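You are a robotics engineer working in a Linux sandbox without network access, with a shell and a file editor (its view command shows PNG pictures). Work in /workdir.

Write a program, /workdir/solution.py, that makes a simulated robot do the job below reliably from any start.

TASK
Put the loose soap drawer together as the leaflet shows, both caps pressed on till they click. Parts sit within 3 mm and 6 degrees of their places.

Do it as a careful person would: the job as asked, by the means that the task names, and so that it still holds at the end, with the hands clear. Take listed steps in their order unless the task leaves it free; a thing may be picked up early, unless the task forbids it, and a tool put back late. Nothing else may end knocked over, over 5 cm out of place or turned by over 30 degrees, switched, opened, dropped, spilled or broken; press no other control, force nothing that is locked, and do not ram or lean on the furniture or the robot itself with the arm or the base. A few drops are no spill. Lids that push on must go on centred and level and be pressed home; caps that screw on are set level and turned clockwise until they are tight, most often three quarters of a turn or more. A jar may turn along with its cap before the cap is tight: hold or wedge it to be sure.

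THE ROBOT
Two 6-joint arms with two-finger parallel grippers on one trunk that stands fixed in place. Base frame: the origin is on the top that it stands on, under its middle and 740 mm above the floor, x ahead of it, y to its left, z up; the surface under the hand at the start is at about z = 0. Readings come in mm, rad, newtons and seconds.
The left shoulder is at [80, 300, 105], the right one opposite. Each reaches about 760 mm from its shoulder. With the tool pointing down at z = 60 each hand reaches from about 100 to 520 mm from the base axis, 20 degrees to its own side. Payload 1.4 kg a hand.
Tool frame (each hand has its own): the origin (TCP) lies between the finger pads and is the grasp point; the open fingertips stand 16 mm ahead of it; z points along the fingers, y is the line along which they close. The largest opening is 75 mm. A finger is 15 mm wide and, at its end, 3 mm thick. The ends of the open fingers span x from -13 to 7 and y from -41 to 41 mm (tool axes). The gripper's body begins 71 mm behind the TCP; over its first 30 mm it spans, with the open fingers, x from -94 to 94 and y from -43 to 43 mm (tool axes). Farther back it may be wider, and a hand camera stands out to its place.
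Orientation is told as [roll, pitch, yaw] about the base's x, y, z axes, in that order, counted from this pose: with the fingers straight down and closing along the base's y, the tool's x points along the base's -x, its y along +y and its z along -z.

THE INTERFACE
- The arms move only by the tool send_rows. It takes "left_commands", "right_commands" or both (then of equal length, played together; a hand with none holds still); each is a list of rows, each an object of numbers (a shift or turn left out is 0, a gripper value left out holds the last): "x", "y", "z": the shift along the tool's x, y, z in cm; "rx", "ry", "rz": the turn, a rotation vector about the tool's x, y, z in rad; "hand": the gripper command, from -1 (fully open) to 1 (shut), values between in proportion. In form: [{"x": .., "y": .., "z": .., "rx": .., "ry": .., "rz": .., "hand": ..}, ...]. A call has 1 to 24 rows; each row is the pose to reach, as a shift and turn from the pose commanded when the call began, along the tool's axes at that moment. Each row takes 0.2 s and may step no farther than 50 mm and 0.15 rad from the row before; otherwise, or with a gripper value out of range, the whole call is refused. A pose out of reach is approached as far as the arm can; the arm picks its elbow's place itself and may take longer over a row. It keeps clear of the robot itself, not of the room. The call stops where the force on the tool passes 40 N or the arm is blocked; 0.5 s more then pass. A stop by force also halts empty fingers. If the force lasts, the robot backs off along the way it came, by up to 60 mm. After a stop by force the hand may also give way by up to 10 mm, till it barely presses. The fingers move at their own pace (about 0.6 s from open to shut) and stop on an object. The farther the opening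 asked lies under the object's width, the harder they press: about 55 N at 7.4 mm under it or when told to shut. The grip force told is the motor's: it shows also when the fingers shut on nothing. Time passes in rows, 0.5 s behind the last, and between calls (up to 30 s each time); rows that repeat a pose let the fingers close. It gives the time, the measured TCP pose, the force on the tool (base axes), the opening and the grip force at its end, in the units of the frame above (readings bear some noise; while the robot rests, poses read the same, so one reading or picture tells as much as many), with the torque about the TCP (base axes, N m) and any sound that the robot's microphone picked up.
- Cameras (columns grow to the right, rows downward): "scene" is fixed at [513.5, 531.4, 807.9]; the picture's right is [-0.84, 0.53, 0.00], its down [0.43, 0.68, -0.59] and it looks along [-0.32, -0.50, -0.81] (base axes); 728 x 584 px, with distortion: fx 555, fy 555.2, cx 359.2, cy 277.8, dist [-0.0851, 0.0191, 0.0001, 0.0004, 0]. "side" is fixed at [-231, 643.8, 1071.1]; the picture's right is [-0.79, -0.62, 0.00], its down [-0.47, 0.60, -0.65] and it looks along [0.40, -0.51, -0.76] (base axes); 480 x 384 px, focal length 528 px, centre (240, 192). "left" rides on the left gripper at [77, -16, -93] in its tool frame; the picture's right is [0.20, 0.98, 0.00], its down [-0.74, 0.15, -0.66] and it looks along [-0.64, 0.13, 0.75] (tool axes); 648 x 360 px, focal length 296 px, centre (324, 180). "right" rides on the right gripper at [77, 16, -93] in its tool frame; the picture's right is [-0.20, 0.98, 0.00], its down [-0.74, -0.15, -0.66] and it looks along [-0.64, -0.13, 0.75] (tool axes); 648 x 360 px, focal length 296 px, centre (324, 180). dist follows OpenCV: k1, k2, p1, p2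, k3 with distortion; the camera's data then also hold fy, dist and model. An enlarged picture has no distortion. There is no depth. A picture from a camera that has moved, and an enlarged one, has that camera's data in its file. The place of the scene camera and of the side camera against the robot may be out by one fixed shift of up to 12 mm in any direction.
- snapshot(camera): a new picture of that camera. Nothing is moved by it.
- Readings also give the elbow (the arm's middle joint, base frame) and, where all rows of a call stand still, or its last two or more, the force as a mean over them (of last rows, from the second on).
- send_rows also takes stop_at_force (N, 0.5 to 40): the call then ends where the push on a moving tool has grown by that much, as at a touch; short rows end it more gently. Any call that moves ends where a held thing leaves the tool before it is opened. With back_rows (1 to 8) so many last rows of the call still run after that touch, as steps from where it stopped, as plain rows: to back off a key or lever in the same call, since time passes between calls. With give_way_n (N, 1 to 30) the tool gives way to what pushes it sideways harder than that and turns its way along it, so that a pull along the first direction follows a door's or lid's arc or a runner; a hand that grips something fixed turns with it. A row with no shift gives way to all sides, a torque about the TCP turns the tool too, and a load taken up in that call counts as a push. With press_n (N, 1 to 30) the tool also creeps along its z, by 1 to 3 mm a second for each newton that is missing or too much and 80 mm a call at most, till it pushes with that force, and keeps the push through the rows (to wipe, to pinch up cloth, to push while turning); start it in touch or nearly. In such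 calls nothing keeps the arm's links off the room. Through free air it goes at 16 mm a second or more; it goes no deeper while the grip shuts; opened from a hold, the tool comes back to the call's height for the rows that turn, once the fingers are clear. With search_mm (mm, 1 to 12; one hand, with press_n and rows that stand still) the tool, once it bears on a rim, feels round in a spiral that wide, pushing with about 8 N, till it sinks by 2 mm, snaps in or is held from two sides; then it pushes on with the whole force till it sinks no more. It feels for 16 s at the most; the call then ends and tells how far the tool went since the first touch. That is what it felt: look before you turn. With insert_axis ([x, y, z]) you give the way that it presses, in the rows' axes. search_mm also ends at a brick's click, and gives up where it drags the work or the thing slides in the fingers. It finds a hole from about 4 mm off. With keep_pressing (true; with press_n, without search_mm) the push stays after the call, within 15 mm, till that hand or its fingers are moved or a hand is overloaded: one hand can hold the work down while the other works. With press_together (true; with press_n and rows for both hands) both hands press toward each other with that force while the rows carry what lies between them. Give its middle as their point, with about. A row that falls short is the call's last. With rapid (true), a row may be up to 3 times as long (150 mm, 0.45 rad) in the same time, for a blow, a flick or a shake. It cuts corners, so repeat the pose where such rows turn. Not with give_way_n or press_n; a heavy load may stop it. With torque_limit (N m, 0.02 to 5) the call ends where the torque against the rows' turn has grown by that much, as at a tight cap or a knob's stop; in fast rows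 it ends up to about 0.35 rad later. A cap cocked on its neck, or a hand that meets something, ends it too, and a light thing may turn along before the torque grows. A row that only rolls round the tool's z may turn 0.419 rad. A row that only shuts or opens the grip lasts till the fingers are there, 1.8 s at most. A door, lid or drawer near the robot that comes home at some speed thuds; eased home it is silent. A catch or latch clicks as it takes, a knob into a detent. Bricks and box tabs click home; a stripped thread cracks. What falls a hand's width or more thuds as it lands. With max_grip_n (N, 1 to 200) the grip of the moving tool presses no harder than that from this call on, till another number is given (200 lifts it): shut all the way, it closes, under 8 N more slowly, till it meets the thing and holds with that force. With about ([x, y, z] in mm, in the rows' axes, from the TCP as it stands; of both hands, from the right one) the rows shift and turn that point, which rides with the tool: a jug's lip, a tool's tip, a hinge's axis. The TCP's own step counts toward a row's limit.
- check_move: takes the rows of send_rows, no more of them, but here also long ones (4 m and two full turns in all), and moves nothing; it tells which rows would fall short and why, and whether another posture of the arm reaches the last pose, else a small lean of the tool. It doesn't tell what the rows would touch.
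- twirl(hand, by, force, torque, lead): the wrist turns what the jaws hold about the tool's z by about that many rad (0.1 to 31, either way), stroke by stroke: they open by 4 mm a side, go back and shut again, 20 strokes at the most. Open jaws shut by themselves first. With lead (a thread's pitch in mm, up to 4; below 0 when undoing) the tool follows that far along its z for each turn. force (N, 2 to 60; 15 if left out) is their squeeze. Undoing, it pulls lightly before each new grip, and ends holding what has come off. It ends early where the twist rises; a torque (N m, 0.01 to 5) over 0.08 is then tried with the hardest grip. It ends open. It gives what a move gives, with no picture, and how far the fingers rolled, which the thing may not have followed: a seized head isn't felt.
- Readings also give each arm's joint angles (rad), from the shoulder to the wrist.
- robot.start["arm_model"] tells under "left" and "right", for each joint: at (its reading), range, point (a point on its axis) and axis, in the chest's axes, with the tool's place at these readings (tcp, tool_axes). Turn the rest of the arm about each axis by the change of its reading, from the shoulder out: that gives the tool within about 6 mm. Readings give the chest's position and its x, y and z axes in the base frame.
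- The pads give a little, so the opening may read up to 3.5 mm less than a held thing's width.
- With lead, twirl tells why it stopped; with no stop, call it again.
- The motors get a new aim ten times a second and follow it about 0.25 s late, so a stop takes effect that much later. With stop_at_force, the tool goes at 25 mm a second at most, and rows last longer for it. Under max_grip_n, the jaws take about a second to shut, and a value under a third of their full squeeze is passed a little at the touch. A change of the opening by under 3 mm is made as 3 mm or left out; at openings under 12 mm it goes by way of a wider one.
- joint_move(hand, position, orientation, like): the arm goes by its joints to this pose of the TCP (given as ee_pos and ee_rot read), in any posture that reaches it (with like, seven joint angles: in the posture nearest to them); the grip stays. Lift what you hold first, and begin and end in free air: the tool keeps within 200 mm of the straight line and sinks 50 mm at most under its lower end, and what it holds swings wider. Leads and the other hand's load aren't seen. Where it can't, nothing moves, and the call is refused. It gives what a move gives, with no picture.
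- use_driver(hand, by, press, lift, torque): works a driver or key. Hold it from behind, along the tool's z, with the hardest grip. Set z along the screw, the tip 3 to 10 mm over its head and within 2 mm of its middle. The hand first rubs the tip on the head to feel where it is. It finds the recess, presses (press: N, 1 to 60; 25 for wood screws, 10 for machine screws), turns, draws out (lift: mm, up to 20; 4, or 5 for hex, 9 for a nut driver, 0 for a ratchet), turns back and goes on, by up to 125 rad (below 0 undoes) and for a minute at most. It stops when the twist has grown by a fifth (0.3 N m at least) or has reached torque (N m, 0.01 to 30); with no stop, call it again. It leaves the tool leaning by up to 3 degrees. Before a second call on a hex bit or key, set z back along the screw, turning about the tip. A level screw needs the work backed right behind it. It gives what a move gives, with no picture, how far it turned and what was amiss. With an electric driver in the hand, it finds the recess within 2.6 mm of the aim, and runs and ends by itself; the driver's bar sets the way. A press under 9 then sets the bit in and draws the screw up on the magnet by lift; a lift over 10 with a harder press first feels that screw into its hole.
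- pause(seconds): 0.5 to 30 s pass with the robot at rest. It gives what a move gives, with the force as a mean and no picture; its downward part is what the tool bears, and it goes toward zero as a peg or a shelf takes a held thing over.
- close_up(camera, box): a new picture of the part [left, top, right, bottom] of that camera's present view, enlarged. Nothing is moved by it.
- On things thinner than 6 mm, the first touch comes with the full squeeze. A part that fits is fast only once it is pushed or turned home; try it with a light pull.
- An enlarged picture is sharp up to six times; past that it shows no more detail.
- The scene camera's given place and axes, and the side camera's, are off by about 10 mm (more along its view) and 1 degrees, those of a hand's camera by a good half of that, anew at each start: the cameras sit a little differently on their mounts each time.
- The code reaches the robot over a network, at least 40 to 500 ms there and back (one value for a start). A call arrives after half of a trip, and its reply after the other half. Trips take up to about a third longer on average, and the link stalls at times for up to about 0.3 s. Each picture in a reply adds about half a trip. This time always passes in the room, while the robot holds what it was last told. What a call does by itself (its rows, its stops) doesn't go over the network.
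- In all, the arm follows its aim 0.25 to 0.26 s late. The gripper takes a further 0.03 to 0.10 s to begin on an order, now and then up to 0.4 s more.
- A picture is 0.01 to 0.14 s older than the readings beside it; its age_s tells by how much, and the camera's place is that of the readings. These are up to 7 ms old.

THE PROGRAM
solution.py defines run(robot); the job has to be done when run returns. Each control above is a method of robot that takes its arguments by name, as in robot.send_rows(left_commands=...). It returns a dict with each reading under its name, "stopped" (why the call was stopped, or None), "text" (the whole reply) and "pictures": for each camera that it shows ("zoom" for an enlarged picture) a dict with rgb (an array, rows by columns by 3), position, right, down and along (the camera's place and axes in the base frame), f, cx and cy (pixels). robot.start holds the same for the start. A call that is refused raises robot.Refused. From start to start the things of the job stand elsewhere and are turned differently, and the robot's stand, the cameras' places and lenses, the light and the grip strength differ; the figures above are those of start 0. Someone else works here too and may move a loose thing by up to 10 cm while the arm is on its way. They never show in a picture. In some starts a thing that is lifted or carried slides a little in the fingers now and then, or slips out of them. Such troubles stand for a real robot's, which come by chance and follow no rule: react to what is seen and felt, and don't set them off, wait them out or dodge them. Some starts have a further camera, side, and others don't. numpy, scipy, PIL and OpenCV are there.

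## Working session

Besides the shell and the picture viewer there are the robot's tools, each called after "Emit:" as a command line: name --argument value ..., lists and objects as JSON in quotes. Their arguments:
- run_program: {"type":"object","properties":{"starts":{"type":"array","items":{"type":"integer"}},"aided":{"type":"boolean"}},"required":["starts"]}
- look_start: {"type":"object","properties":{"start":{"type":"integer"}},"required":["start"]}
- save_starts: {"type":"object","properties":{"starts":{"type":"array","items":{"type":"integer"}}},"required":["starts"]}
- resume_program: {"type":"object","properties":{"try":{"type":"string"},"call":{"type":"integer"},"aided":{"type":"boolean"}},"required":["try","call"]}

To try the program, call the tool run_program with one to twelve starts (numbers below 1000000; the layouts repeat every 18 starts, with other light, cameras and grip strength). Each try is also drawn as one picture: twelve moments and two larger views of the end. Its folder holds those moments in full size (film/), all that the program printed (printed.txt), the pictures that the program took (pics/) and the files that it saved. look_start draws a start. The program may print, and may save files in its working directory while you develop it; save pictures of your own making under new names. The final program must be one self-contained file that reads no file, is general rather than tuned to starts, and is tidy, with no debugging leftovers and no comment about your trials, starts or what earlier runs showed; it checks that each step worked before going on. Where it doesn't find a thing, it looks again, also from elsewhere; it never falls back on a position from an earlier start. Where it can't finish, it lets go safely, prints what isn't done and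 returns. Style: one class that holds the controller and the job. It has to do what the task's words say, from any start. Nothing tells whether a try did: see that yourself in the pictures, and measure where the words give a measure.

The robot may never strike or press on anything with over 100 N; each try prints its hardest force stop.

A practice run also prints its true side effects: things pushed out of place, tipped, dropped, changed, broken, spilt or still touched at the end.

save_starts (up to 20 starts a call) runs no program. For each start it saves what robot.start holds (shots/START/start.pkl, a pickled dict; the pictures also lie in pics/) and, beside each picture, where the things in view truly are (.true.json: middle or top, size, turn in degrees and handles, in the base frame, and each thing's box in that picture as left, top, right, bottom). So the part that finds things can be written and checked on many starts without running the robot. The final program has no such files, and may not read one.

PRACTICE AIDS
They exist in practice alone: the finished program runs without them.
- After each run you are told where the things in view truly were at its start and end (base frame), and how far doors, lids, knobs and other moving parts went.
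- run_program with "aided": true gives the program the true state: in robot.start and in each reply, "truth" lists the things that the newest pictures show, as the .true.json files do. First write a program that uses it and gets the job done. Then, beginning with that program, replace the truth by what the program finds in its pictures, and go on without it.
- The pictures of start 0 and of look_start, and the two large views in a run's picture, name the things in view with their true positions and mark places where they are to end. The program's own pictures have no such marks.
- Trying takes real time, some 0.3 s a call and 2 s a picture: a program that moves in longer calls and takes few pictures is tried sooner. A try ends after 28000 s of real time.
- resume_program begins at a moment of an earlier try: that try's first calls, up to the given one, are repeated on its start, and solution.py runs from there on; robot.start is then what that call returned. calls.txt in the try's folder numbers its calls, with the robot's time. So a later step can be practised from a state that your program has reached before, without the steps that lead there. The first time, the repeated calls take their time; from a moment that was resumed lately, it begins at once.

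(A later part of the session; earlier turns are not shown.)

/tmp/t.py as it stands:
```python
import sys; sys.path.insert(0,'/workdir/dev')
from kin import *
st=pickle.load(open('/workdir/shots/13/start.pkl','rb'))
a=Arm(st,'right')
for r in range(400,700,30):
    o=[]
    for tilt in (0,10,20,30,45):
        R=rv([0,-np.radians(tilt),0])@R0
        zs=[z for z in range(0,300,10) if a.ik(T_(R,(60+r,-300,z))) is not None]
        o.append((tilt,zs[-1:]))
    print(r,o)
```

```bash
cd /workdir && cat src/e_search.py src/f_plan.py
```

```text
# ---------------------------------------------------------------- finding things by their colour

COARSE = 3
BOARD_TOP = 12.0
WORKPLACE = np.array([[40.0, -520.0, 0.0], [640.0, 520.0, 85.0]])


def skin(form, count=140):
    """Patches of a shape's outer surface: places and outward normals as long as the patches' areas."""
    size = form.high - form.low
    pitch = np.sqrt(2 * (size @ np.roll(size, 1)) / count)
    rows = []
    for axis in range(3):
        across = [other for other in range(3) if other != axis]
        cells = np.maximum((size[across] / pitch).round(), 2).astype(int)
        grid = (np.indices(cells).reshape(2, -1).T + 0.5) / cells
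        for side in (1, -1):
            points = np.tile(form.middle + side * size[axis] / 2 * np.eye(3)[axis], (len(grid), 1))
            points[:, across] = form.low[across] + grid * size[across]
            for _ in range(12):
                points[:, axis] -= side * np.maximum(gaps(form.solids, points), 0)
            points = points[gaps(form.solids, points) < 1]
            normal = side * np.eye(3)[axis] * (size[across] / cells).prod()
            rows.append(np.c_[points, np.tile(normal, (len(points), 1))])
    return np.vstack(rows)


def evidence(seen, colour, known):
    """A coarse map of a view: how far it sees, and how much each spot speaks for a new thing of a colour."""
    width, height = seen.size // COARSE
    rgb = cv2.resize(seen.rgb[:height * COARSE, :width * COARSE], (width, height), interpolation=cv2.INTER_AREA)
    rays = pixel_rays(seen, (np.indices((height, width))[::-1].reshape(2, -1).T + 0.5) * COARSE - 0.5)
    scene = known + blockers(seen)
    depth, which = (layer.reshape(height, width) for layer in cast(scene, seen.camera.pose[:3, 3], rays))
    behind = np.array([thing.form.colour for thing in scene] + ["white"])[which]
    board = behind == "grey"
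    if colour == "white":
        level = np.median(rgb[board] if board.sum() > 200 else 0.7 * rgb.reshape(-1, 3), axis=0)
        tint = rgb / level
        bright = tint.mean(-1)
        value = np.clip(3.5 * (bright - 1.1), 0, 1) * np.clip(2.2 - 6 * np.ptp(tint, axis=-1) / (bright + 0.1), 0, 1)
    else:
        value = likeness(rgb, colour)
    mixed = (behind == colour) | (np.array([thing.name for thing in scene] + [""])[which] == "leaflet")
    mixed = cv2.dilate(mixed.astype(np.uint8), np.ones((3, 3))) > 0
    value = np.where(mixed, np.minimum(value - 0.45, -0.03), value - 0.45)
    return Record(seen=seen, rays=rays, value=value.astype(np.float32), depth=depth.astype(np.float32) + 8)


def read_off(chart, points):
    """The map's values at points, and whether it shows them."""
    pixel, depth = project(chart.seen, points)
    column, row = np.moveaxis(((pixel + 0.5) / COARSE).astype(np.int32), -1, 0)
    height, width = chart.value.shape
    shown = (column > 0) & (column < width) & (row > 0) & (row < height) & (depth > 30)
    at = np.where(shown, row * width + column, 0)
    shown &= depth < chart.depth.ravel()[at]
    return chart.value.ravel()[at] * shown, shown


def cover(charts, patches, frames):
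    """For each pose: the area of the patches that the views show, weighted by the evidence, and unweighted."""
    points = apply(frames, patches[:, :3]).astype(np.float32)
    gain, area = np.zeros(len(frames)), np.zeros(len(frames))
    for chart in charts:
        sight = unit(apply(inverse(frames), chart.seen.camera.pose[None, :3, 3])[:, 0] - patches[:, :3].mean(0))
        facing = np.maximum(sight @ patches[:, 3:].T, 0)
        value, shown = read_off(chart, points)
        gain, area = gain + (facing * value).sum(1), area + (facing * shown).sum(1)
    return gain, area


def evolve(frames, judge, middle, scatter, laps=9, keep=24):
    """The best poses found by varying the best of the given ones, turning them about a point of theirs."""
    frames = frames @ pose(middle)
    scores = judge(frames @ pose(-middle))
    for lap in range(laps):
        best = np.argsort(-scores)[:keep if lap > 2 else 2 * keep]
        steps = CHANCE.normal(size=(len(best), 12, 6)) * scatter * 0.78 ** lap
        steps *= CHANCE.random(steps.shape) < 0.6
        young = nudged(frames[best, None], steps).reshape(-1, 4, 4)
        frames, scores = np.concatenate([frames[best], young]), np.r_[scores[best], judge(young @ pose(-middle))]
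    return frames[np.argsort(-scores)[:keep]] @ pose(-middle)


def upright(places, yaws):
    return pose(places, turn(np.multiply.outer(yaws, EZ)))


def locate_board(views):
    """The drawer's pose, by the grey board on the wooden top."""
    charts = [evidence(seen, "grey", []) for seen in views]
    form = SHAPES["board"]
    top = skin(form, 200)
    top = top[top[:, 5] > 0]
    ring = np.array([(x, y, -BOARD_TOP) for x in np.linspace(-170, 150, 6) for y in (-360, 360)]
                    + [(-175, y, -BOARD_TOP) for y in np.linspace(-330, 330, 12)])
    ring = np.c_[ring, np.tile(top[0, 3:], (len(ring), 1))]
    frames = upright(CHANCE.uniform([220, -220, BOARD_TOP], [500, 220, BOARD_TOP], (1500, 3)), CHANCE.uniform(-0.6, 0.6, 1500))
    return evolve(frames, lambda at: cover(charts, top, at)[0] - cover(charts, ring, at)[0], form.middle,
                  [20, 20, 0, 0, 0, 0.06])[0]


def locate_leaflet(views, known, drawer):
    charts, form = [evidence(seen, "white", known) for seen in views], SHAPES["leaflet"]
    for chart in charts:
        chart.value = np.where(chart.value == np.float32(-0.03), likeness(cv2.resize(
            chart.seen.rgb, chart.value.shape[::-1], interpolation=cv2.INTER_AREA), "white") - 0.55, chart.value)
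    frames = drawer @ upright(CHANCE.uniform([215, -250, -BOARD_TOP], [380, 250, -BOARD_TOP], (500, 3)), CHANCE.uniform(-0.3, 0.3, 500))
    patches = skin(form, 300)
    return evolve(frames, lambda at: cover(charts, patches, at)[0], form.middle, [15, 25, 0, 0, 0, 0.05])[0]


def locate(views, form, known):
    """Poses of a loose part that cover most of its colour in the views, the best first."""
    charts = [evidence(seen, form.colour, known) for seen in views]
    spots = [np.zeros((0, 3))]
    for chart in charts:
        rays, eye = chart.rays[chart.value.ravel() > 0.1], chart.seen.camera.pose[:3, 3]
        rays = CHANCE.permutation(rays[rays[:, 2] < -0.05])[:500, None]
        heights = CHANCE.uniform(*WORKPLACE[:, 2], (len(rays), 12, 1))
        spots.append((eye + rays * (heights - eye[2]) / rays[..., 2:]).reshape(-1, 3))
    spots = np.vstack(spots)
    spots = spots[((spots >= WORKPLACE[0]) & (spots <= WORKPLACE[1])).all(1)]
    votes = sum(read_off(chart, spots)[0] for chart in charts)
    spots, votes = spots[votes > 0.25], votes[votes > 0.25]
    if len(spots) < 3:
        return []
    count = 2500
    places = spots[CHANCE.choice(len(spots), count, p=votes ** 2 / (votes ** 2).sum())]
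    faces = turn(np.pi / 2 * np.array([0 * EX, 0 * EX, 0 * EX, EX, -EX, EY, -EY, 2 * EX]))
    lean = turn(CHANCE.normal(size=(count, 3)) * (CHANCE.random((count, 1)) < 0.3) * 0.6)
    frames = upright(places, CHANCE.uniform(-np.pi, np.pi, count)) @ pose(rotation=lean @ CHANCE.choice(faces, count))
    patches = skin(form)
    area = np.linalg.norm(patches[:, 3:], axis=1).sum()

    def judge(at):
        foot = apply(at, patches[:, :3])[..., 2].min(1)
        return cover(charts, patches, at)[0] - 0.004 * area * (np.maximum(foot - 20, 0) + np.maximum(-foot, 0))

    frames = evolve(frames @ pose(-form.middle), judge, form.middle, np.r_[[3 + form.radius / 8] * 3, [0.25] * 3], 11)
    gain, shown = cover(charts, patches, frames)
    return frames[(gain > 0.08 * shown) & (shown > 0.05 * area)]
# ---------------------------------------------------------------- the parts and how to hold them

PAD = 10.0          # the point of the pads, along the tool's z, that is set on a part's grip point
HOVER = 45.0        # from how far back a hand looks at what it is about to take
LIFT = 18.0         # straight up, clear of a rack
PICK_GAP, DROP_GAP = 14.0, 7.0      # how much wider than the part the fingers open to take and to leave it


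def spins(count, axis=EZ, about=(0, 0, 0)):
    return pose(about) @ pose(rotation=turn(np.arange(count)[:, None] * axis * 2 * np.pi / count)) @ inverse(pose(about))


def grips(across, width, *points, pad=PAD):
    """Tool poses that close along a direction on grip points, from all round. Each point has its cost."""
    across = np.array(across, float)
    ahead = -EZ if abs(across[2]) < 0.5 else EX
    rows = []
    for side in (across, -across):
        start = pose(rotation=np.c_[np.cross(side, ahead), side, ahead])
        rows += [(pose(point[:3]) @ spin @ start @ pose(-pad * EZ), width, point[3])
                 for point in points for spin in spins(36, across)]
    return rows


def part(name, seat, entry, symmetry, lookalikes, handles, cap=False):
    """Seat: its place in the drawer. Entry: how far above that it first meets the drawer.
    Symmetry: turns that change nothing. Lookalikes: turns that change only details."""
    form = SHAPES[name]
    tools, widths, costs = (np.array(column) for column in zip(*handles))
    _, first = np.unique(np.array([min(twins.round(3).reshape(len(symmetry), -1).tolist())
                                   for twins in symmetry @ tools[:, None]]) + 0.0, axis=0, return_index=True)
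    free = clearance(gripper_balls("left", tools[first], widths[first] + 2), [body(name, form, pose())]) > 0.6
    kept = first[free]
    outer = form.edges[~form.mark & (form.edges[:, 6:9] != 0).any(1), :3]
    outer = outer[np.unique((outer / 9).round(), axis=0, return_index=True)[1]]
    return Record(name=name, form=form, seat=pose(seat), entry=entry, symmetry=symmetry, lookalikes=lookalikes, cap=cap,
                  grips=tools[kept], widths=widths[kept], costs=costs[kept], balls=np.c_[outer, np.zeros(len(outer))])


def kit_parts():
    """The loose parts in the leaflet's order."""
    def flips(name, quarter=None):
        middle = SHAPES[name].middle
        turns = spins(2, EZ, middle)[:, None] @ spins(4 if quarter is not None else 2,
                                                      EX if quarter is None else quarter, middle)
        return turns.reshape(-1, 4, 4)

    def ends(name):
        return spins(2, EX, SHAPES[name].middle)

    def wall(half):
        return (grips(EX, 4, (0, 0, 43, 0), (0, 0, 48, 0.7), (0, 0, 10, 1), (0, half - 10, 28, 1), (0, 10 - half, 28, 1),
                      (0, half - 12, 45, 1.2), (0, 12 - half, 45, 1.2))
                + grips(EZ, 55, *[(x, y, 27.5, 1.5) for x in (-4.6, 4.6) for y in (0, half - 12, 12 - half)]))

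    def tube(width, *heights):
        return (grips(EY, width, *[(0, 0, z, cost) for z, cost in heights])
                + grips(EY, width, *[(0, 0, z, cost + 1.2) for z, cost in heights], pad=13.5))

    long = (grips(EY, 4, (8, 0, 43, 0), (-3, 0, 43, 0), (20, 0, 43, 0.3), (32, 0, 43, 0.8), (-45, 0, 43, 1.2), (8, 0, 10, 1))
            + grips(EZ, 55, *[(x, y, 27.5, abs(x) / 30) for x in (-45, 0, 25) for y in (-3, 0, 3)]))
    cup = (grips(EX, 6, (-19, 0, 44, 0), (-19, 0, 48, 0.8))
           + grips(EY, 52.4, *[(x, 0, z, 1 + abs(x) / 40) for x in (-35, 0, 35) for z in (10, 30)])
           + grips(EZ, 38.6, *[(x, y, 20.7, 2.5) for x in (-40, 5) for y in (-28, 28)]))
    sieve = [row for spin in spins(24)[:12]
             for row in grips(spin[:3, 1], 12, (0, 0, 43, 0), (0, 0, 47.5, 0.7), (0, 0, 22, 1))]
    sieve += grips(EY, 52.6, (0, 0, 2, 2)) + grips(EX, 57.4, (0, 0, 2, 2))
    panel = (grips(EX, 16.8, *[(-5.6, y, z, abs(y) / 30 + (z - 59) / 6) for y in (-25, 0, 25) for z in (59, 62)])
             + grips(EX, 14, (-7, 0, 12, 1), (-7, 55, 35, 3), (-7, -55, 35, 3))
             + grips(EZ, 70, *[(-7, y, 35, 2) for y in (-25, 0, 25)]))
    half, full = spins(2), spins(24)
    return [part("long divider", (0, -12, 4), 56, spins(1), flips("long divider"), long),
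            part("liquid gate", (50, 31, 4), 56, half, ends("liquid gate"), wall(40.5)),
            part("short divider", (-22, -43, 4), 56, half, spins(4, EX, SHAPES["short divider"].middle), wall(28.6)),
            part("softener cup", (37.7, -43.8, 4), 56, spins(1), flips("softener cup"), cup),
            part("siphon cap", (62.7, -43.8, 16), 24, full, ends("siphon cap"),
                 tube(19, (32, 0), (36, 0.6), (21, 0.3), (10, 0.2), (4, 1)), cap=True),
            part("prewash sieve", (-57.2, -43.8, 4), 56, half, spins(4)[:2], sieve),
            part("release catch", (75, 32, 38), 9, full, ends("release catch"),
                 tube(18, (12, 0), (15, 0.4), (17.5, 1.2), (8, 0), (5, 0.4), (2.5, 1.2)), cap=True),
            part("level float", (-30, 32, 4), 46, (full[:, None] @ ends("level float")).reshape(-1, 4, 4), spins(1),
                 tube(24, (13, 0), (16.5, 0.4), (19.5, 1.2))),
            part("front panel", (-95.3, 0, 0), 60, spins(1), flips("front panel"), panel)]


def strain(arm, tools):
    """Cost of holding the tool in each of several poses, given along the first axis."""
    room = leeway(joints_for(arm, tools)).min(0)
    return np.where(room > 0.04, 0.08 / np.maximum(room, 0.04), np.inf)


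def slant(tools):
    lean = np.arccos(np.clip(-tools[..., 2, 2], -1, 1))
    return np.where(lean < 1.05, (lean / 0.55) ** 2, np.inf)


def crowding(room, least=0.8):
    return np.where(room > least, 0.12 * np.maximum(5 - room, 0) ** 2, np.inf)


def room_at(arm, tools, widths, obstacles, most=5.0):
    return clearance(arm_balls(arm, joints_for(arm, tools), widths), obstacles, most)


def pick_costs(arm, item, frame, obstacles):
    """Cost of taking a part that lies at a pose, for each of its grips and symmetries."""
    tools = frame @ item.symmetry @ item.grips[:, None]
    stages = np.array([tools, tools @ pose(-HOVER / 3 * EZ), tools @ pose(-HOVER * EZ), shifted(tools, LIFT * EZ)])
    cost = item.costs[:, None] + slant(tools) + strain(arm, stages)
    able = np.nonzero(np.isfinite(cost))
    widths = np.minimum(item.widths[able[0]] + PICK_GAP, WIDEST)
    cost[able] += crowding(np.min([room_at(arm, stage[able], widths, obstacles) for stage in stages[:3]], 0))
    return cost


def put_costs(arm, item, holds, widths, seat, obstacles):
    """Cost of seating a part with each hold and symmetry, and how far above its seat it has to be let go."""
    tools = seat @ item.symmetry @ holds[:, None]
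    cost = slant(tools) + strain(arm, np.array([tools, shifted(tools, (max(item.entry, 40) + 10) * EZ)]))
    extra, early = np.full(cost.shape, np.inf), np.zeros(cost.shape)
    for height in (0, 3, 6, 10):
        able = np.nonzero(np.isfinite(cost) & (extra > 0.3 * height) & (height < item.entry - 2))
        price = 0.3 * height + crowding(room_at(arm, shifted(tools[able], height * EZ), widths[able[0]] + DROP_GAP, obstacles))
        early[able] = np.where(price < extra[able], height, early[able])
        extra[able] = np.minimum(price, extra[able])
    return cost + extra, early


def partner_costs(item, giver, hold, width, taker, costs):
    """The given costs of the taker's grips, with what it adds to take the part from the giver's hold."""
    tools = inverse(hold) @ item.symmetry @ item.grips[:, None]
    cost = costs[:, None] + np.where(tools[..., 2, 2] < 0.45, 0.8 * (tools[..., 2, 2] + 0.4) ** 2, np.inf)
    able = np.nonzero(np.isfinite(cost))
    widths = np.minimum(item.widths[able[0]] + PICK_GAP, WIDEST)
    room = np.full(len(widths), 6.0)
    for back, gap in ((0, 0), (0, DROP_GAP), (HOVER / 3, 0)):
        rest = np.flatnonzero(room > 2)
        balls = gripper_balls(taker.hand, tools[able][rest] @ pose(-back * EZ), widths[rest])
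        room[rest] = np.minimum(room[rest], clearance(balls, gripper_bodies(giver.hand, pose(), width + gap), 6))
    cost[able] += crowding(room - 1, 1)
    return cost


def meeting(giver, taker, between, obstacles):
    """The giver's tool pose for a handover, with the taker's tool at the given pose from it."""
    joints = CHANCE.uniform(LIMITS[0] * [0.6, 0.5, 1, 1, 1, 1], LIMITS[1] * [0.6, 0.7, 0.9, 1, 1, 1], (6000, 6))
    tools = pose(CHANCE.uniform([210, -90, 120], [350, 90, 220], (len(joints), 3)), tool_at(giver, joints)[:, :3, :3])
    both = ((giver, tools), (taker, tools @ between))
    cost = tools[:, 2, 3] / 100 + sum(2 * strain(arm, np.array([at, at @ pose(-HOVER * EZ)])) + at[:, 2, 2] for arm, at in both)
    for index in np.argsort(cost)[:min(np.isfinite(cost).sum(), 40)]:
        here = [joints_for(arm, at[index]) for arm, at in both]
        if (min(room_at(arm, at[index] @ pose([0 * EZ, -HOVER * EZ]), 50, obstacles, 30).min() for arm, at in both) > 25
                and clearance(arm_balls(taker, here[1], 50), arm_bodies(giver, here[0], 50)[3:], 20) > 15):
            return tools[index]
    return None


# ---------------------------------------------------------------- ways through the air

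def route(arm, goal, width, load, obstacles):
    """Joint angles along a free way from where the arm is to the goal, or None."""
    def room(joints):
        return clearance(arm_balls(arm, joints, width, load), obstacles, 30)

    ends = np.array([arm.joints, goal])
    end_room, end_tools = room(ends), tool_at(arm, ends)[:, :3, 3]
    rise = np.array([0, -1.0, 0.3, 0.3, 0, 0])
    lifts = np.array([(a, b) for a in (0, 0.12, 0.25, 0.45) for b in (0, 0.12, 0.25, 0.45)])
    lifts = np.vstack([lifts[np.argsort(lifts.sum(1))], CHANCE.uniform(0.05, 0.7, (120, 2))])
    best, best_cost = None, np.inf
    for index, lift in enumerate(lifts):
        vias = ends + lift[:, None] * rise + (index >= 16) * CHANCE.normal(size=(2, 6)) * lift[:, None] * 0.5
        corners = np.vstack([ends[0], np.clip(vias, LIMITS[0] + 0.03, LIMITS[1] - 0.03), ends[1]])
        lengths = np.linalg.norm(np.diff(corners, axis=0) * [1, 1, 0.8, 0.5, 0.5, 0.25], axis=1)
        if lengths.sum() >= best_cost or (index >= 16 and best is not None):
            continue
        way = np.vstack([np.linspace(a, b, int(length / 0.03) + 2)[1:]
                         for a, b, length in zip(corners, corners[1:], lengths)])
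        apart = np.linalg.norm(tool_at(arm, way)[:, None, :3, 3] - end_tools, axis=2)
        found = room(way)
        if (found > np.minimum((np.minimum(end_room, 8) - 3 + 0.12 * apart).min(1), 14)).all():
            cost = lengths.sum() + 0.04 * np.maximum(np.minimum((end_room + 0.3 * apart).min(1), 30) - found, 0).max()
            if cost < best_cost:
                best, best_cost = way, cost
    return best


def vantages(arm, target, near, far, steep=(0.6, 1.45)):
    """Joint angles at which the arm's camera has a point before it, and the camera's places."""
    count = 3000
    rise, bearing = CHANCE.uniform(*steep, count), CHANCE.uniform(-np.pi, np.pi, count)
    axes = (turn(np.multiply.outer(bearing, EZ)) @ turn(np.multiply.outer(np.pi / 2 + rise, EY))
            @ turn(np.multiply.outer(CHANCE.uniform(-np.pi, np.pi, count), EZ)))
    eyes = target - axes[:, :, 2] * CHANCE.uniform(near, far, (count, 1))
    joints = joints_for(arm, pose(eyes, axes @ turn(-0.24 * EX)) @ inverse(arm.mount))
    able = (leeway(joints) > 0.1) & (np.abs(joints[:, 0]) < 1.5)
    return joints[able], eyes[able]
```

```bash
cd /workdir && cat src/g_core.py dev/tail_survey.py dev/t.py dev/core.py dev/mont.py
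```

```text
# ---------------------------------------------------------------- the controller and the job

PARKED = np.array([0.0, -0.25, 1.4, 1.45, 0.0, 0.0])
UNSURVEYED = shape("", [box(110, 700, -700, 700, 0, 75), box(450, 700, -700, 700, 0, 320)])
OUTSIDE = shape("", pair(-300, 900, 505, 900, 0, 900, y=0) + [box(-400, -190, -900, 900, 0, 900)])


class Setback(Exception):
    """A step did not work out; the job looks again and tries anew."""


class SoapDrawerJob:
    def __init__(self, robot):
        self.robot, self.reply = robot, robot.start
        self.parts = kit_parts()
        self.arms = [self.new_arm(hand) for hand in ("left", "right")]
        self.fixed = {name: body(name, None, camera_pose(picture), spread(13, 1.6))
                      for name, picture in robot.start["pictures"].items() if name in ("scene", "side")}
        self.world = {name: body(name, SHAPES[name], pose()) for name in ("table", "mast")}
        self.keep_out = [body("outside", OUTSIDE, pose()), body("unsurveyed", UNSURVEYED, pose())]
        self.seated = set()

    def new_arm(self, hand):
        start = self.robot.start
        points = np.array(start["arm_model"][hand]["point"])
        nominal = Record(base=pose(np.r_[points[0, :2], points[1, 2]] + start["chest position"]), offsets=np.zeros(6))
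        joints = joints_for(nominal, self.read_tool(hand))
        arm = Record(hand=hand, nominal=nominal, first=joints, joints=joints, width=start[f"{hand}_width"],
                     mount=inverse(self.read_tool(hand)) @ camera_pose(start["pictures"][hand]),
                     errors=np.zeros(len(ARM_DOUBT)), sightings=[], slip=pose(), camera=None, held=None)
        calibrate(arm)
        return arm

    # ------------------------------------------------------------ state

    def read_tool(self, hand):
        roll, pitch, yaw = self.reply[f"{hand}_ee_rot"]
        return pose(self.reply[f"{hand}_ee_pos"], turn(yaw * EZ) @ turn(pitch * EY) @ turn(roll * EX) @ DOWN)

    def tool(self, arm):
        """The tool's true pose: by the calibrated arm, and by what its camera last saw nearby."""
        return arm.slip @ tool_at(arm, arm.joints)

    def other(self, arm):
        return self.arms[arm is self.arms[0]]

    def scene(self, but=None):
        return [thing for name, thing in self.world.items() if name != but]

    def bodies(self, arm):
        return gripper_bodies(arm.hand, self.tool(arm), arm.width) + arm_bodies(arm, arm.joints, arm.width)[4:]

    def obstacles(self, arm, but=None):
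        carried = arm.held.item.name if arm.held else but
        return [thing for thing in self.scene(carried) if thing.name != but] + self.keep_out + self.bodies(self.other(arm))

    # ------------------------------------------------------------ moving

    def send(self, arm, poses, opening=None, **options):
        """Plays poses, given as the arm reads them, one to a row. Tells whether the call was stopped."""
        base = self.read_tool(arm.hand)
        for first in range(0, len(poses), 24):
            moves = inverse(base) @ np.array(poses[first:first + 24])
            rows = [dict(zip(("x", "y", "z", "rx", "ry", "rz"), np.r_[move[:3, 3] / 10, turn_vector(move)].tolist()))
                    for move in moves]
            if opening is not None:
                rows[0]["hand"] = float(np.clip(1 - 2 * opening / WIDEST, -1, 1))
            self.reply = self.robot.send_rows(**{f"{arm.hand}_commands": rows}, **options)
            base = base @ moves[-1]
            if self.reply["stopped"]:
                break
        for each in self.arms:
            joints = joints_for(each.nominal, self.read_tool(each.hand))
            if np.abs(joints - each.joints).max() > 0.004 or each is arm:
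                each.joints, each.camera = np.where(np.isnan(joints), each.joints, joints), None
            each.width = self.reply[f"{each.hand}_width"]
        self.carry(arm)
        return bool(self.reply["stopped"])

    def carry(self, arm):
        if arm.held:
            self.world[arm.held.item.name].pose = self.tool(arm) @ inverse(arm.held.hold)

    def travel(self, arm, goal, opening=None):
        """Goes through free air to the goal's joint angles."""
        other = self.other(arm)
        width = max(arm.width, opening or 0)
        load = placed(inverse(arm.held.hold), arm.held.item.balls) if arm.held else np.zeros((0, 4))
        way = route(arm, goal, width, load, self.obstacles(arm))
        if way is None and not other.held and np.abs(other.joints - PARKED).max() > 0.1 and goal is not PARKED:
            self.park(other)
            way = route(arm, goal, width, load, self.obstacles(arm))
        if way is None:
            raise Setback(f"the {arm.hand} arm has no free way")
        way = np.vstack([arm.joints, way])
        steps = steps_to(tool_at(arm.nominal, way[:-1]), tool_at(arm.nominal, way[1:]))
        rows = np.r_[0, np.maximum(np.linalg.norm(steps[:, :3], axis=1) / 38, np.linalg.norm(steps[:, 3:], axis=1) / 0.135).cumsum()]
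        speeds = np.r_[0.4, 0.8, np.ones(int(rows[-1])), 0.7, 0.3].cumsum()
        way = np.array([np.interp(speeds * rows[-1] / speeds[-1], rows, angles) for angles in way.T]).T
        arm.slip = pose()
        if self.send(arm, tool_at(arm.nominal, way), opening):
            raise Setback(f"the {arm.hand} arm was stopped on its way: {self.reply['stopped']}")
        if np.linalg.norm(self.tool(arm)[:3, 3] - tool_at(arm, goal)[:3, 3]) > 12:
            raise Setback(f"the {arm.hand} arm fell short")

    def park(self, arm):
        if np.abs(arm.joints - PARKED).max() > 0.1:
            self.travel(arm, PARKED)

    def glide(self, arm, goal, pace=15.0, opening=None, **options):
        """Goes straight to a true tool pose, by so many millimetres a row. Tells whether it was stopped."""
        joints = joints_for(arm, inverse(arm.slip) @ goal)
        if np.isnan(joints).any():
            raise Setback(f"the {arm.hand} arm cannot reach")
        here = self.read_tool(arm.hand)
        step = step_to(here, tool_at(arm.nominal, joints))
        count = int(max(np.linalg.norm(step[:3]) / pace, np.linalg.norm(step[3:]) / 0.08)) + 1
        return self.send(arm, nudged(here, np.linspace(0, 1, count + 1)[1:, None] * step), opening, **options)

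    def set_fingers(self, arm, opening):
        self.send(arm, [self.read_tool(arm.hand)] * 2, opening)

    # ------------------------------------------------------------ looking

    def lens(self, name):
        """A camera's whole view without a picture."""
        arm = next((arm for arm in self.arms if arm.hand == name), None)
        arms = [thing for each in self.arms if each is not arm for thing in self.bodies(each)]
        if arm is None:
            return view(self.robot.start["pictures"][name], self.fixed[name], arms)
        if arm.camera is None:
            arm.camera = expected_camera(arm, arm.joints)
            arm.camera.pose, arm.camera.joints = arm.slip @ arm.camera.pose, arm.joints
        riders = gripper_bodies(name, inverse(arm.mount), arm.width)[:3]
        return view(self.robot.start["pictures"][name], arm.camera, arms + self.bodies(arm)[4:7], riders)

    def shoot(self, name, point=None, radius=0.0):
        """A new view: the camera's whole picture, or a ball about a point enlarged."""
        whole = self.lens(name)
        middle, half = whole.size / 2, whole.size / 2
        if point is not None:
            middle, depth = project(whole, point)
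            half = whole.size * np.clip(radius * whole.f / depth / whole.size[1], 1 / 12, 1 / 2)
            middle = np.clip(middle, half, whole.size - half)
        corners = np.r_[middle - half, middle + half].round().astype(int).tolist()
        picture = self.robot.close_up(camera=name, box=corners)["pictures"]["zoom"]
        return view(picture, whole.camera, whole.arms, whole.riders)

    def shows(self, name, points):
        """The share of the points that a camera has in sight."""
        whole = self.lens(name)
        pixel, depth = project(whole, points)
        hit = cast(self.scene() + blockers(whole), whole.camera.pose[:3, 3], pixel_rays(whole, pixel))[0]
        return np.mean(in_frame(whole, pixel, 8) & (depth > 30) & (hit > depth - 4))

    def landmarks(self):
        return [thing for name, thing in self.world.items() if name in ("drawer", "board", "clips") or name in self.seated]

    def anchor(self, seen):
        """Finds a view's camera against the drawer and its board. Tells whether that worked."""
        camera, marks = seen.camera, self.landmarks()
        start, doubt = camera.pose, camera.doubt
        if np.trace(doubt[3:, 3:]) > np.radians(0.8) ** 2:
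            search([seen], camera, marks, self.scene())
            camera.doubt = doubt / 6 + ARM_PLAY
        fit([seen], marks, self.scene())
        if camera.count < 60 or camera.score < 0.5:
            camera.pose, camera.doubt = start, doubt
            return False
        camera.doubt = 3 * camera.left
        return True

    def learn(self, arm, camera):
        """Takes a camera that was found against the landmarks into the arm's calibration."""
        if camera.count > 150 and camera.score > 0.55:
            arm.sightings.append((camera.joints, camera.pose, camera.left))
            calibrate(arm)

    def look_from(self, arm, target, near, far, judge=None, steep=(0.6, 1.45), apart=45.0):
        """Brings a hand's camera to where it sees a point. The judge adds a cost for each place."""
        joints, eyes = vantages(arm, target, near, far, steep)
        cost = 0.25 * np.abs(joints - arm.joints).sum(1) + 0.1 / leeway(joints) + (judge(eyes) if judge else 0)
        obstacles, others = self.obstacles(arm), self.bodies(self.other(arm))
        for index in np.argsort(cost)[:250]:
            balls = arm_balls(arm, joints[index], arm.width)
            sight = others + arm_bodies(arm, joints[index], 0)[4:7] + [self.world.get("leaflet", self.world["mast"])]
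            if (clearance(balls, others, apart + 1) > apart and clearance(balls, obstacles, 31) > 30
                    and cast(sight, eyes[index], target[None] - eyes[index])[0][0] > 0.9):
                self.travel(arm, joints[index])
                return True
        return False

    def tour(self, spots):
        """Whole views of spots, given for the left hand and mirrored for the right, and the fixed cameras' views."""
        views = []
        for arm, side in zip(self.arms, (1, -1)):
            self.park(self.other(arm))
            for x, y in spots:
                def judge(eyes):
                    return 3 * np.maximum(60 - side * eyes[:, 1], 0) / 100 - eyes[:, 2] / 150
                if self.look_from(arm, np.array([x, side * y, 0.0]), 280, 450, judge):
                    views.append(self.shoot(arm.hand))
        self.park(self.arms[1])
        return views + [self.shoot(name) for name in self.fixed]

    def find_mount(self, arm, views):
        """Finds how a hand's camera sits, by the open fingers in its pictures."""
        camera, fingers = body(arm.hand, None, arm.mount, spread(6, 0.6)), gripper_bodies(arm.hand, pose(), arm.width)
        own = [Record(**{**vars(seen), "camera": camera, "arms": [], "riders": []}) for seen in views]
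        search(own, camera, fingers[:2], fingers[:3])
        camera.doubt = spread(2.5, 0.5)
        fit(own, fingers[:2], fingers[:3], 4)
        if camera.score < 0.35:
            raise Setback(f"the {arm.hand} camera does not see its fingers")
        arm.mount = camera.pose
        for seen in views:
            seen.riders = gripper_bodies(arm.hand, inverse(arm.mount), arm.width)[:3]

    def get_bearings(self, views):
        """Finds the drawer, and against it all the cameras and both arms."""
        own = [[seen for seen in views if seen.camera.name == arm.hand] for arm in self.arms]
        for arm, mine in zip(self.arms, own):
            self.find_mount(arm, mine)
        frame = locate_board(views)
        self.world.update({name: body(name, SHAPES[name], frame) for name in ("drawer", "board", "clips")})
        for arm, mine in zip(self.arms, own):
            for lap in range(2):
                found = []
                for seen in mine:
                    expected = expected_camera(arm, seen.camera.joints)
                    seen.camera.pose, seen.camera.doubt = expected.pose, expected.doubt + spread(2, 0.6)
                    if self.anchor(seen):
                        found.append((seen.camera.joints, seen.camera.pose, seen.camera.left))
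                arm.sightings, arm.camera = found, None
                calibrate(arm)
            if len(arm.sightings) < 2:
                raise Setback(f"the {arm.hand} camera does not find the drawer")
        for seen in [seen for seen in views if seen.camera.name in self.fixed]:
            if not self.anchor(seen):
                views.remove(seen)
                del self.fixed[seen.camera.name]
import pickle, time
def run(robot):
    job=SoapDrawerJob(robot); t0=time.process_time()
    views=job.tour([(420,240),(330,40),(190,-150)])
    print('toured',job.reply['clock'],time.process_time()-t0,len(views))
    for v in views: v.rgb=v.rgb.astype(np.float16)
    pickle.dump((robot.start.get('truth'),views,job.arms,job.fixed,{k:v for k,v in job.reply.items()}),open('data.pkl','wb'))
from lib import *
import pickle,time
np.set_printoptions(precision=2,suppress=True,linewidth=160)
class Fake:
    def __init__(s): s.start=pickle.load(open('../shots/0/start.pkl','rb')); s.r=dict(s.start); s.r['stopped']=None
    def send_rows(s,**k):
        h='left' if 'left_commands' in k else 'right'; rows=k[h+'_commands']; T=job.read_tool(h) if not hasattr(s,h) else getattr(s,h); r=rows[-1]
        T=T@pose(np.array([r['x'],r['y'],r['z']])*10,turn([r['rx'],r['ry'],r['rz']])); setattr(s,h,T)
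        from scipy.spatial.transform import Rotation as R
        s.r=dict(s.r); s.r[h+'_ee_pos']=T[:3,3]; s.r[h+'_ee_rot']=R.from_matrix(T[:3,:3]@DOWN).as_euler('xyz'); print(h,len(rows),T[:3,3],T[:3,2]); return s.r
    def close_up(s,camera,box): return {'pictures':{'zoom':s.start['pictures'][camera]}}
job=SoapDrawerJob(Fake()); t0=time.time(); V=job.tour([(420,240),(330,40),(190,-150)]); print(time.time()-t0)
for v in V: print(v.camera.name,v.camera.pose[:3,3],v.camera.pose[:3,2])
import sys,pickle,time
for _f in ('a_geom','b_shapes','c_vision','d_arm','e_search','f_plan'):
    try: exec(compile(open(f'/workdir/src/{_f}.py').read(),_f,'exec'))
    except FileNotFoundError: pass
np.set_printoptions(precision=2,suppress=True,linewidth=160)
def draw(seen,things,scene,scale=1,pitch=5):
    im=cv2.resize(np.clip(seen.rgb,0,255).astype(np.uint8),None,fx=scale,fy=scale,interpolation=cv2.INTER_LINEAR)
    for t in things:
        l=outline(seen,t,scene,pitch=pitch,most=2000)
        for p,fr in zip(l.pixel,l.free):
            q=np.round((p+0.5)*scale-0.5).astype(int); im[q[1],q[0]]=(255,255,0) if fr else (255,0,0); im[q[1],min(q[0]+1,im.shape[1]-1)]=(255,255,0) if fr else (255,0,0)
    return im
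def hit_plane(seen,px,frame,axis,val):
    o=apply(inverse(frame),seen.camera.pose[None,:3,3])[0]; r=pixel_rays(seen,np.array(px,float).reshape(-1,2))@frame[:3,:3]
    return o+r*((val-o[axis])/r[:,axis])[:,None]
import pickle,glob,cv2,numpy as np,sys
def mont(I,n,path,size=None):
    if size: I=[cv2.resize(i,size,interpolation=cv2.INTER_AREA) for i in I]
    h=max(i.shape[0] for i in I); w=max(i.shape[1] for i in I)
    I=[np.pad(i,((0,h-i.shape[0]),(0,w-i.shape[1]),(0,0))) for i in I]
    while len(I)%n: I.append(np.zeros_like(I[0]))
    cv2.imwrite(path,np.vstack([np.hstack(I[k:k+n]) for k in range(0,len(I),n)])[:,:,::-1])
def load(s): return pickle.load(open(f'/workdir/runs/007_start{s}/data.pkl','rb'))
def pics(s,tag): return [p for p in load(s)[1] if p['tag']==tag]
```

```bash
cd /workdir && ls runs | tail -20 && ls runs/009_start36 && cat dev/cal0.py && cat dev/pl0.py && python - <<'E'
import sys; sys.path.insert(0,'dev')
import pickle, lib
sys.modules['solution']=lib
import pickletools
d=open('runs/009_start36/data.pkl','rb').read()
print(len(d))
D=pickle.loads(d)
for t in D[0]: print(t)
print(D[4].keys()); print(D[4]['text'])
E
```

```text
007_start14
007_start17
007_start4
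007_start7
007_start9
008_start10
008_start4
008_start9
009_start13
009_start36
009_start37
009_start38
009_start41
009_start42
009_start43
009_start44
009_start48
009_start50
009_start51
009_start53
calls.txt
data.pkl
film
film.png
pics
printed.txt
solution.py
from mini import *
from mont import mont
NAMES={'drawer front panel':'front panel'}
def truth_scene(truth):
    T={NAMES.get(t['name'],t['name']):t for t in truth}; t=T['soap drawer']; D=pose([*t['centre'][:2],12],turn(EZ*np.radians(t['yaw']+90)))
    B={n:body(n,SHAPES[n],D) for n in ('drawer','board','clips')}
    for n,t in T.items():
        if n in SHAPES and t['tilt']==0:
            S=SHAPES[n]; R=turn(EZ*np.radians(t['yaw']+90)); B[n]=body(n,S,pose(np.array(t['centre'])-R@S.middle,R)); B[n].pose[2,3]=t['foot_top_z'][0]
    return B
def fingers(T,w): return [body('f',FINGERS[s],T@pose([0,s*w/2,0])) for s in (1,-1)]
if __name__=='__main__':
  res={}
  for s in (4,9,10):
    truth,ps=pickle.load(open(f'../runs/008_start{s}/data.pkl','rb')); B=truth_scene(truth); I=[]; V=[]
    for p in ps:
        h=p['tag']
        if len(h)==1: continue
        C0=camera_pose(p); T=read_pose(p['r'],h); cam=body('c',None,C0.copy(),spread(8,2.5)); v=view(p,cam); sc=list(B.values()); t0=time.time()
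        F=lambda: fingers(cam.pose@inverse(C0)@T,p['r'][h+'_width'])
        search([v],cam,sc,sc+F()); cam.doubt=spread(4,1); fit([v],sc,sc+F(),4); v.h=h; v.C0=C0; v.T=T; v.r=p['r']; v.F=F()
        V.append(v)
        d=inverse(C0)@cam.pose
        if s==4: print(h,round(cam.score,2),cam.count,d[:3,3].round(1),np.degrees(turn_vector(d)).round(1),round(time.time()-t0,2))
        I.append(draw(v,sc+F(),sc+F(),pitch=3))
    print([round(v.camera.score,2) for v in V])
    if s==4: mont(I[:9],3,'../v/a.png')
    for v in V: v.rgb=v.rgb.astype(np.uint8)
    res[s]=(B,V)
  pickle.dump(res,open('cal.pkl','wb'))
from core import *
import json
t0=time.time(); PARTS=kit_parts(); print(time.time()-t0,[(p.name,len(p.grips),len(p.balls)) for p in PARTS])
ARMS=[Record(hand=h,base=pose([60,s*300,105]),offsets=np.zeros(6)) for h,s in (('left',1),('right',-1))]
NAMES={'drawer front panel':'front panel','soap drawer leaflet':'leaflet'}
def layout(s):
    T={}
    import glob
    for f in glob.glob(f'/workdir/shots/{s}/pics/*.true.json'):
        for t in json.load(open(f))['things']: T[NAMES.get(t['name'],t['name'])]=t
    t=T['soap drawer']; D=pose([*t['centre'][:2],12],turn(EZ*np.radians(t['yaw']+90)))
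    B={n:body(n,SHAPES[n],D) for n in ('drawer','board','clips')}
    for n in ('table','mast'): B[n]=body(n,SHAPES[n],pose())
    for n,t in T.items():
        if n in SHAPES:
            S=SHAPES[n]; R=turn(EZ*np.radians(t['yaw']+90))@turn(EX*np.radians(t['tilt'])); B[n]=body(n,S,pose(np.array(t['centre'])-R@S.middle,R)); B[n].tilt=t['tilt']
    return B
if __name__=='__main__':
  for s in map(int,sys.argv[1:]):
    B=layout(s); print('start',s,B['drawer'].pose[:2,3])
    for p in PARTS:
        if p.name not in B: print('  missing',p.name); continue
        t0=time.time(); obs=[b for n,b in B.items() if n!=p.name]; seat=B['drawer'].pose@p.seat
        pk=[pick_costs(a,p,B[p.name].pose,obs).min(1) for a in ARMS]; pt=[put_costs(a,p,p.grips,p.widths,seat,obs) for a in ARMS]
        d=[(k+t[0].min(1)) for k,t in zip(pk,pt)]; msg=''
        if min(x.min() for x in d)>6:
            for i in (0,1):
                best=(np.inf,); put=pt[1-i][0].min(1)+p.costs
                for g in np.argsort(pk[i])[:40]:
                    if pk[i][g]+put.min()>=best[0]-.5: break
                    c=pk[i][g]+partner_costs(p,ARMS[i],p.grips[g],p.widths[g],ARMS[1-i],put)
                    if c.min()<best[0]:
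                        gb,sb=np.unravel_index(c.argmin(),c.shape); best=(c.min(),inverse(p.grips[g])@p.symmetry[sb]@p.grips[gb])
                msg+=f' hand{i}:{best[0]:.1f}'
                if len(best)>1: m=meeting(ARMS[i],ARMS[1-i],best[1],obs); msg+=' none' if m is None else f' {m[:3,3].round()}'
        print(f'  {p.name[:9]:9} t{B[p.name].tilt:3} pick',*[f'{k.min():.1f}' for k in pk],'put',*[f'{t[0].min():.1f}/{t[1].ravel()[t[0].argmin()]:.0f}' for t in pt],'direct',*[f'{x.min():.1f}' for x in d],msg,f'{time.time()-t0:.1f}s')
        B[p.name].pose=seat
12780359
{'name': 'long divider', 'centre': [272.0, 226.0, 22.0], 'size': [14.0, 183.0, 55.0], 'yaw': -88.0, 'tilt': 85, 'foot_top_z': [11.0, 32.0]}
{'name': 'short divider', 'centre': [395.0, 366.0, 40.0], 'size': [57.0, 4.0, 55.0], 'yaw': -88.0, 'tilt': 0, 'foot_top_z': [12.0, 67.0]}
{'name': 'liquid gate', 'centre': [315.0, 364.0, 40.0], 'size': [81.0, 4.0, 55.0], 'yaw': -88.0, 'tilt': 0, 'foot_top_z': [12.0, 67.0]}
{'name': 'softener cup', 'centre': [348.0, -78.0, 39.0], 'size': [53.0, 106.0, 54.0], 'yaw': -78.0, 'tilt': 0, 'foot_top_z': [12.0, 66.0]}
{'name': 'prewash sieve', 'centre': [268.0, -210.0, 38.0], 'size': [52.0, 57.0, 52.0], 'yaw': 18.0, 'tilt': 0, 'foot_top_z': [12.0, 64.0]}
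{'name': 'level float', 'centre': [219.0, 298.0, 23.0], 'size': [24.0, 24.0, 22.0], 'yaw': 19.0, 'tilt': 0, 'foot_top_z': [12.0, 34.0]}
{'name': 'drawer front panel', 'centre': [452.0, -102.0, 47.0], 'size': [176.0, 21.0, 70.0], 'yaw': -88.0, 'tilt': 0, 'foot_top_z': [12.0, 82.0]}
{'name': 'siphon cap', 'centre': [403.0, -4.0, 21.0], 'size': [19.0, 19.0, 42.0], 'yaw': -140.0, 'tilt': 90, 'foot_top_z': [8.0, 35.0]}
{'name': 'release catch', 'centre': [415.0, -142.0, 22.0], 'size': [18.0, 18.0, 20.0], 'yaw': 147.0, 'tilt': 0, 'foot_top_z': [12.0, 32.0]}
{'name': 'soap drawer', 'centre': [352.0, 114.0, 42.0], 'size': [164.0, 190.0, 60.0], 'yaw': -88.0, 'tilt': 0, 'foot_top_z': [12.0, 72.0]}
{'name': 'soap drawer parts board', 'centre': [342.0, 115.0, 12.0], 'size': [660.0, 270.0, 24.0], 'yaw': -88.0, 'tilt': 0, 'foot_top_z': [0.0, 24.0]}
{'name': 'soap drawer leaflet', 'centre': [607.0, 107.0, 133.0], 'size': [420.0, 193.0, 265.0], 'yaw': -85.0, 'tilt': 0, 'foot_top_z': [0.0, 265.0]}
{'name': 'small yellow t-shirt', 'centre': [264.0, 600.0, 30.0], 'corners': [[358.0, 604.0, 26.0], [219.0, 694.0, 5.0], [159.0, 564.0, 5.0], [279.0, 524.0, 63.0]], 'top_z': 100.0, 'own_corners': [[210.0, 582.0, 1.0], [221.0, 645.0, 1.0], [243.0, 694.0, 1.0], [309.0, 583.0, 1.0]], 'lies_open': 0.21, 'neck': [250.0, 650.0, 33.0]}
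dict_keys(['stopped', 'text', 'clock', 'left_ee_pos', 'left_ee_rot', 'left_contact_force', 'left_ft_torque', 'left_width', 'left_grip_force', 'left_joint angles', 'left_elbow', 'right_ee_pos', 'right_ee_rot', 'right_contact_force', 'right_ft_torque', 'right_width', 'right_grip_force', 'right_joint angles', 'right_elbow', "right joints allow a turn about the tool's z of", 'chest position', 'chest axes', 'truth', 'pictures'])
clock: 32.6
left_ee_pos: [304.5, 297.4, 285.2]
left_ee_rot: [-0.037, -0.553, 0.011]
left_contact_force: [0.3, -0.4, -0.7]
left_ft_torque: [-0.03, -0.01, -0.02]
left_width: 74.9
left_grip_force: 0.1
left_joint angles: [-0.014, -0.251, 0.0, 1.415, 1.424, 1.532, -0.003]
left_elbow: [14.1, 298.9, 360.9]
right_ee_pos: [305.5, -294.2, 285.6]
right_ee_rot: [0.047, -0.556, -0.012]
right_contact_force: [-0.1, 0.3, -0.7]
right_ft_torque: [0.01, 0.0, 0.02]
right_width: 74.9
right_grip_force: 0.2
right_joint angles: [-0.007, -0.251, 0.0, 1.415, 1.421, 1.525, 0.003]
right_elbow: [15.0, -300.1, 360.7]
right joints allow a turn about the tool's z of: [2.269, -2.269]
chest position: [0.1, -0.0, 104.9]
chest axes: [[1.0, 0.0, 0.0], [0.0, 1.0, 0.0], [0.0, 0.0, 1.0]]
```

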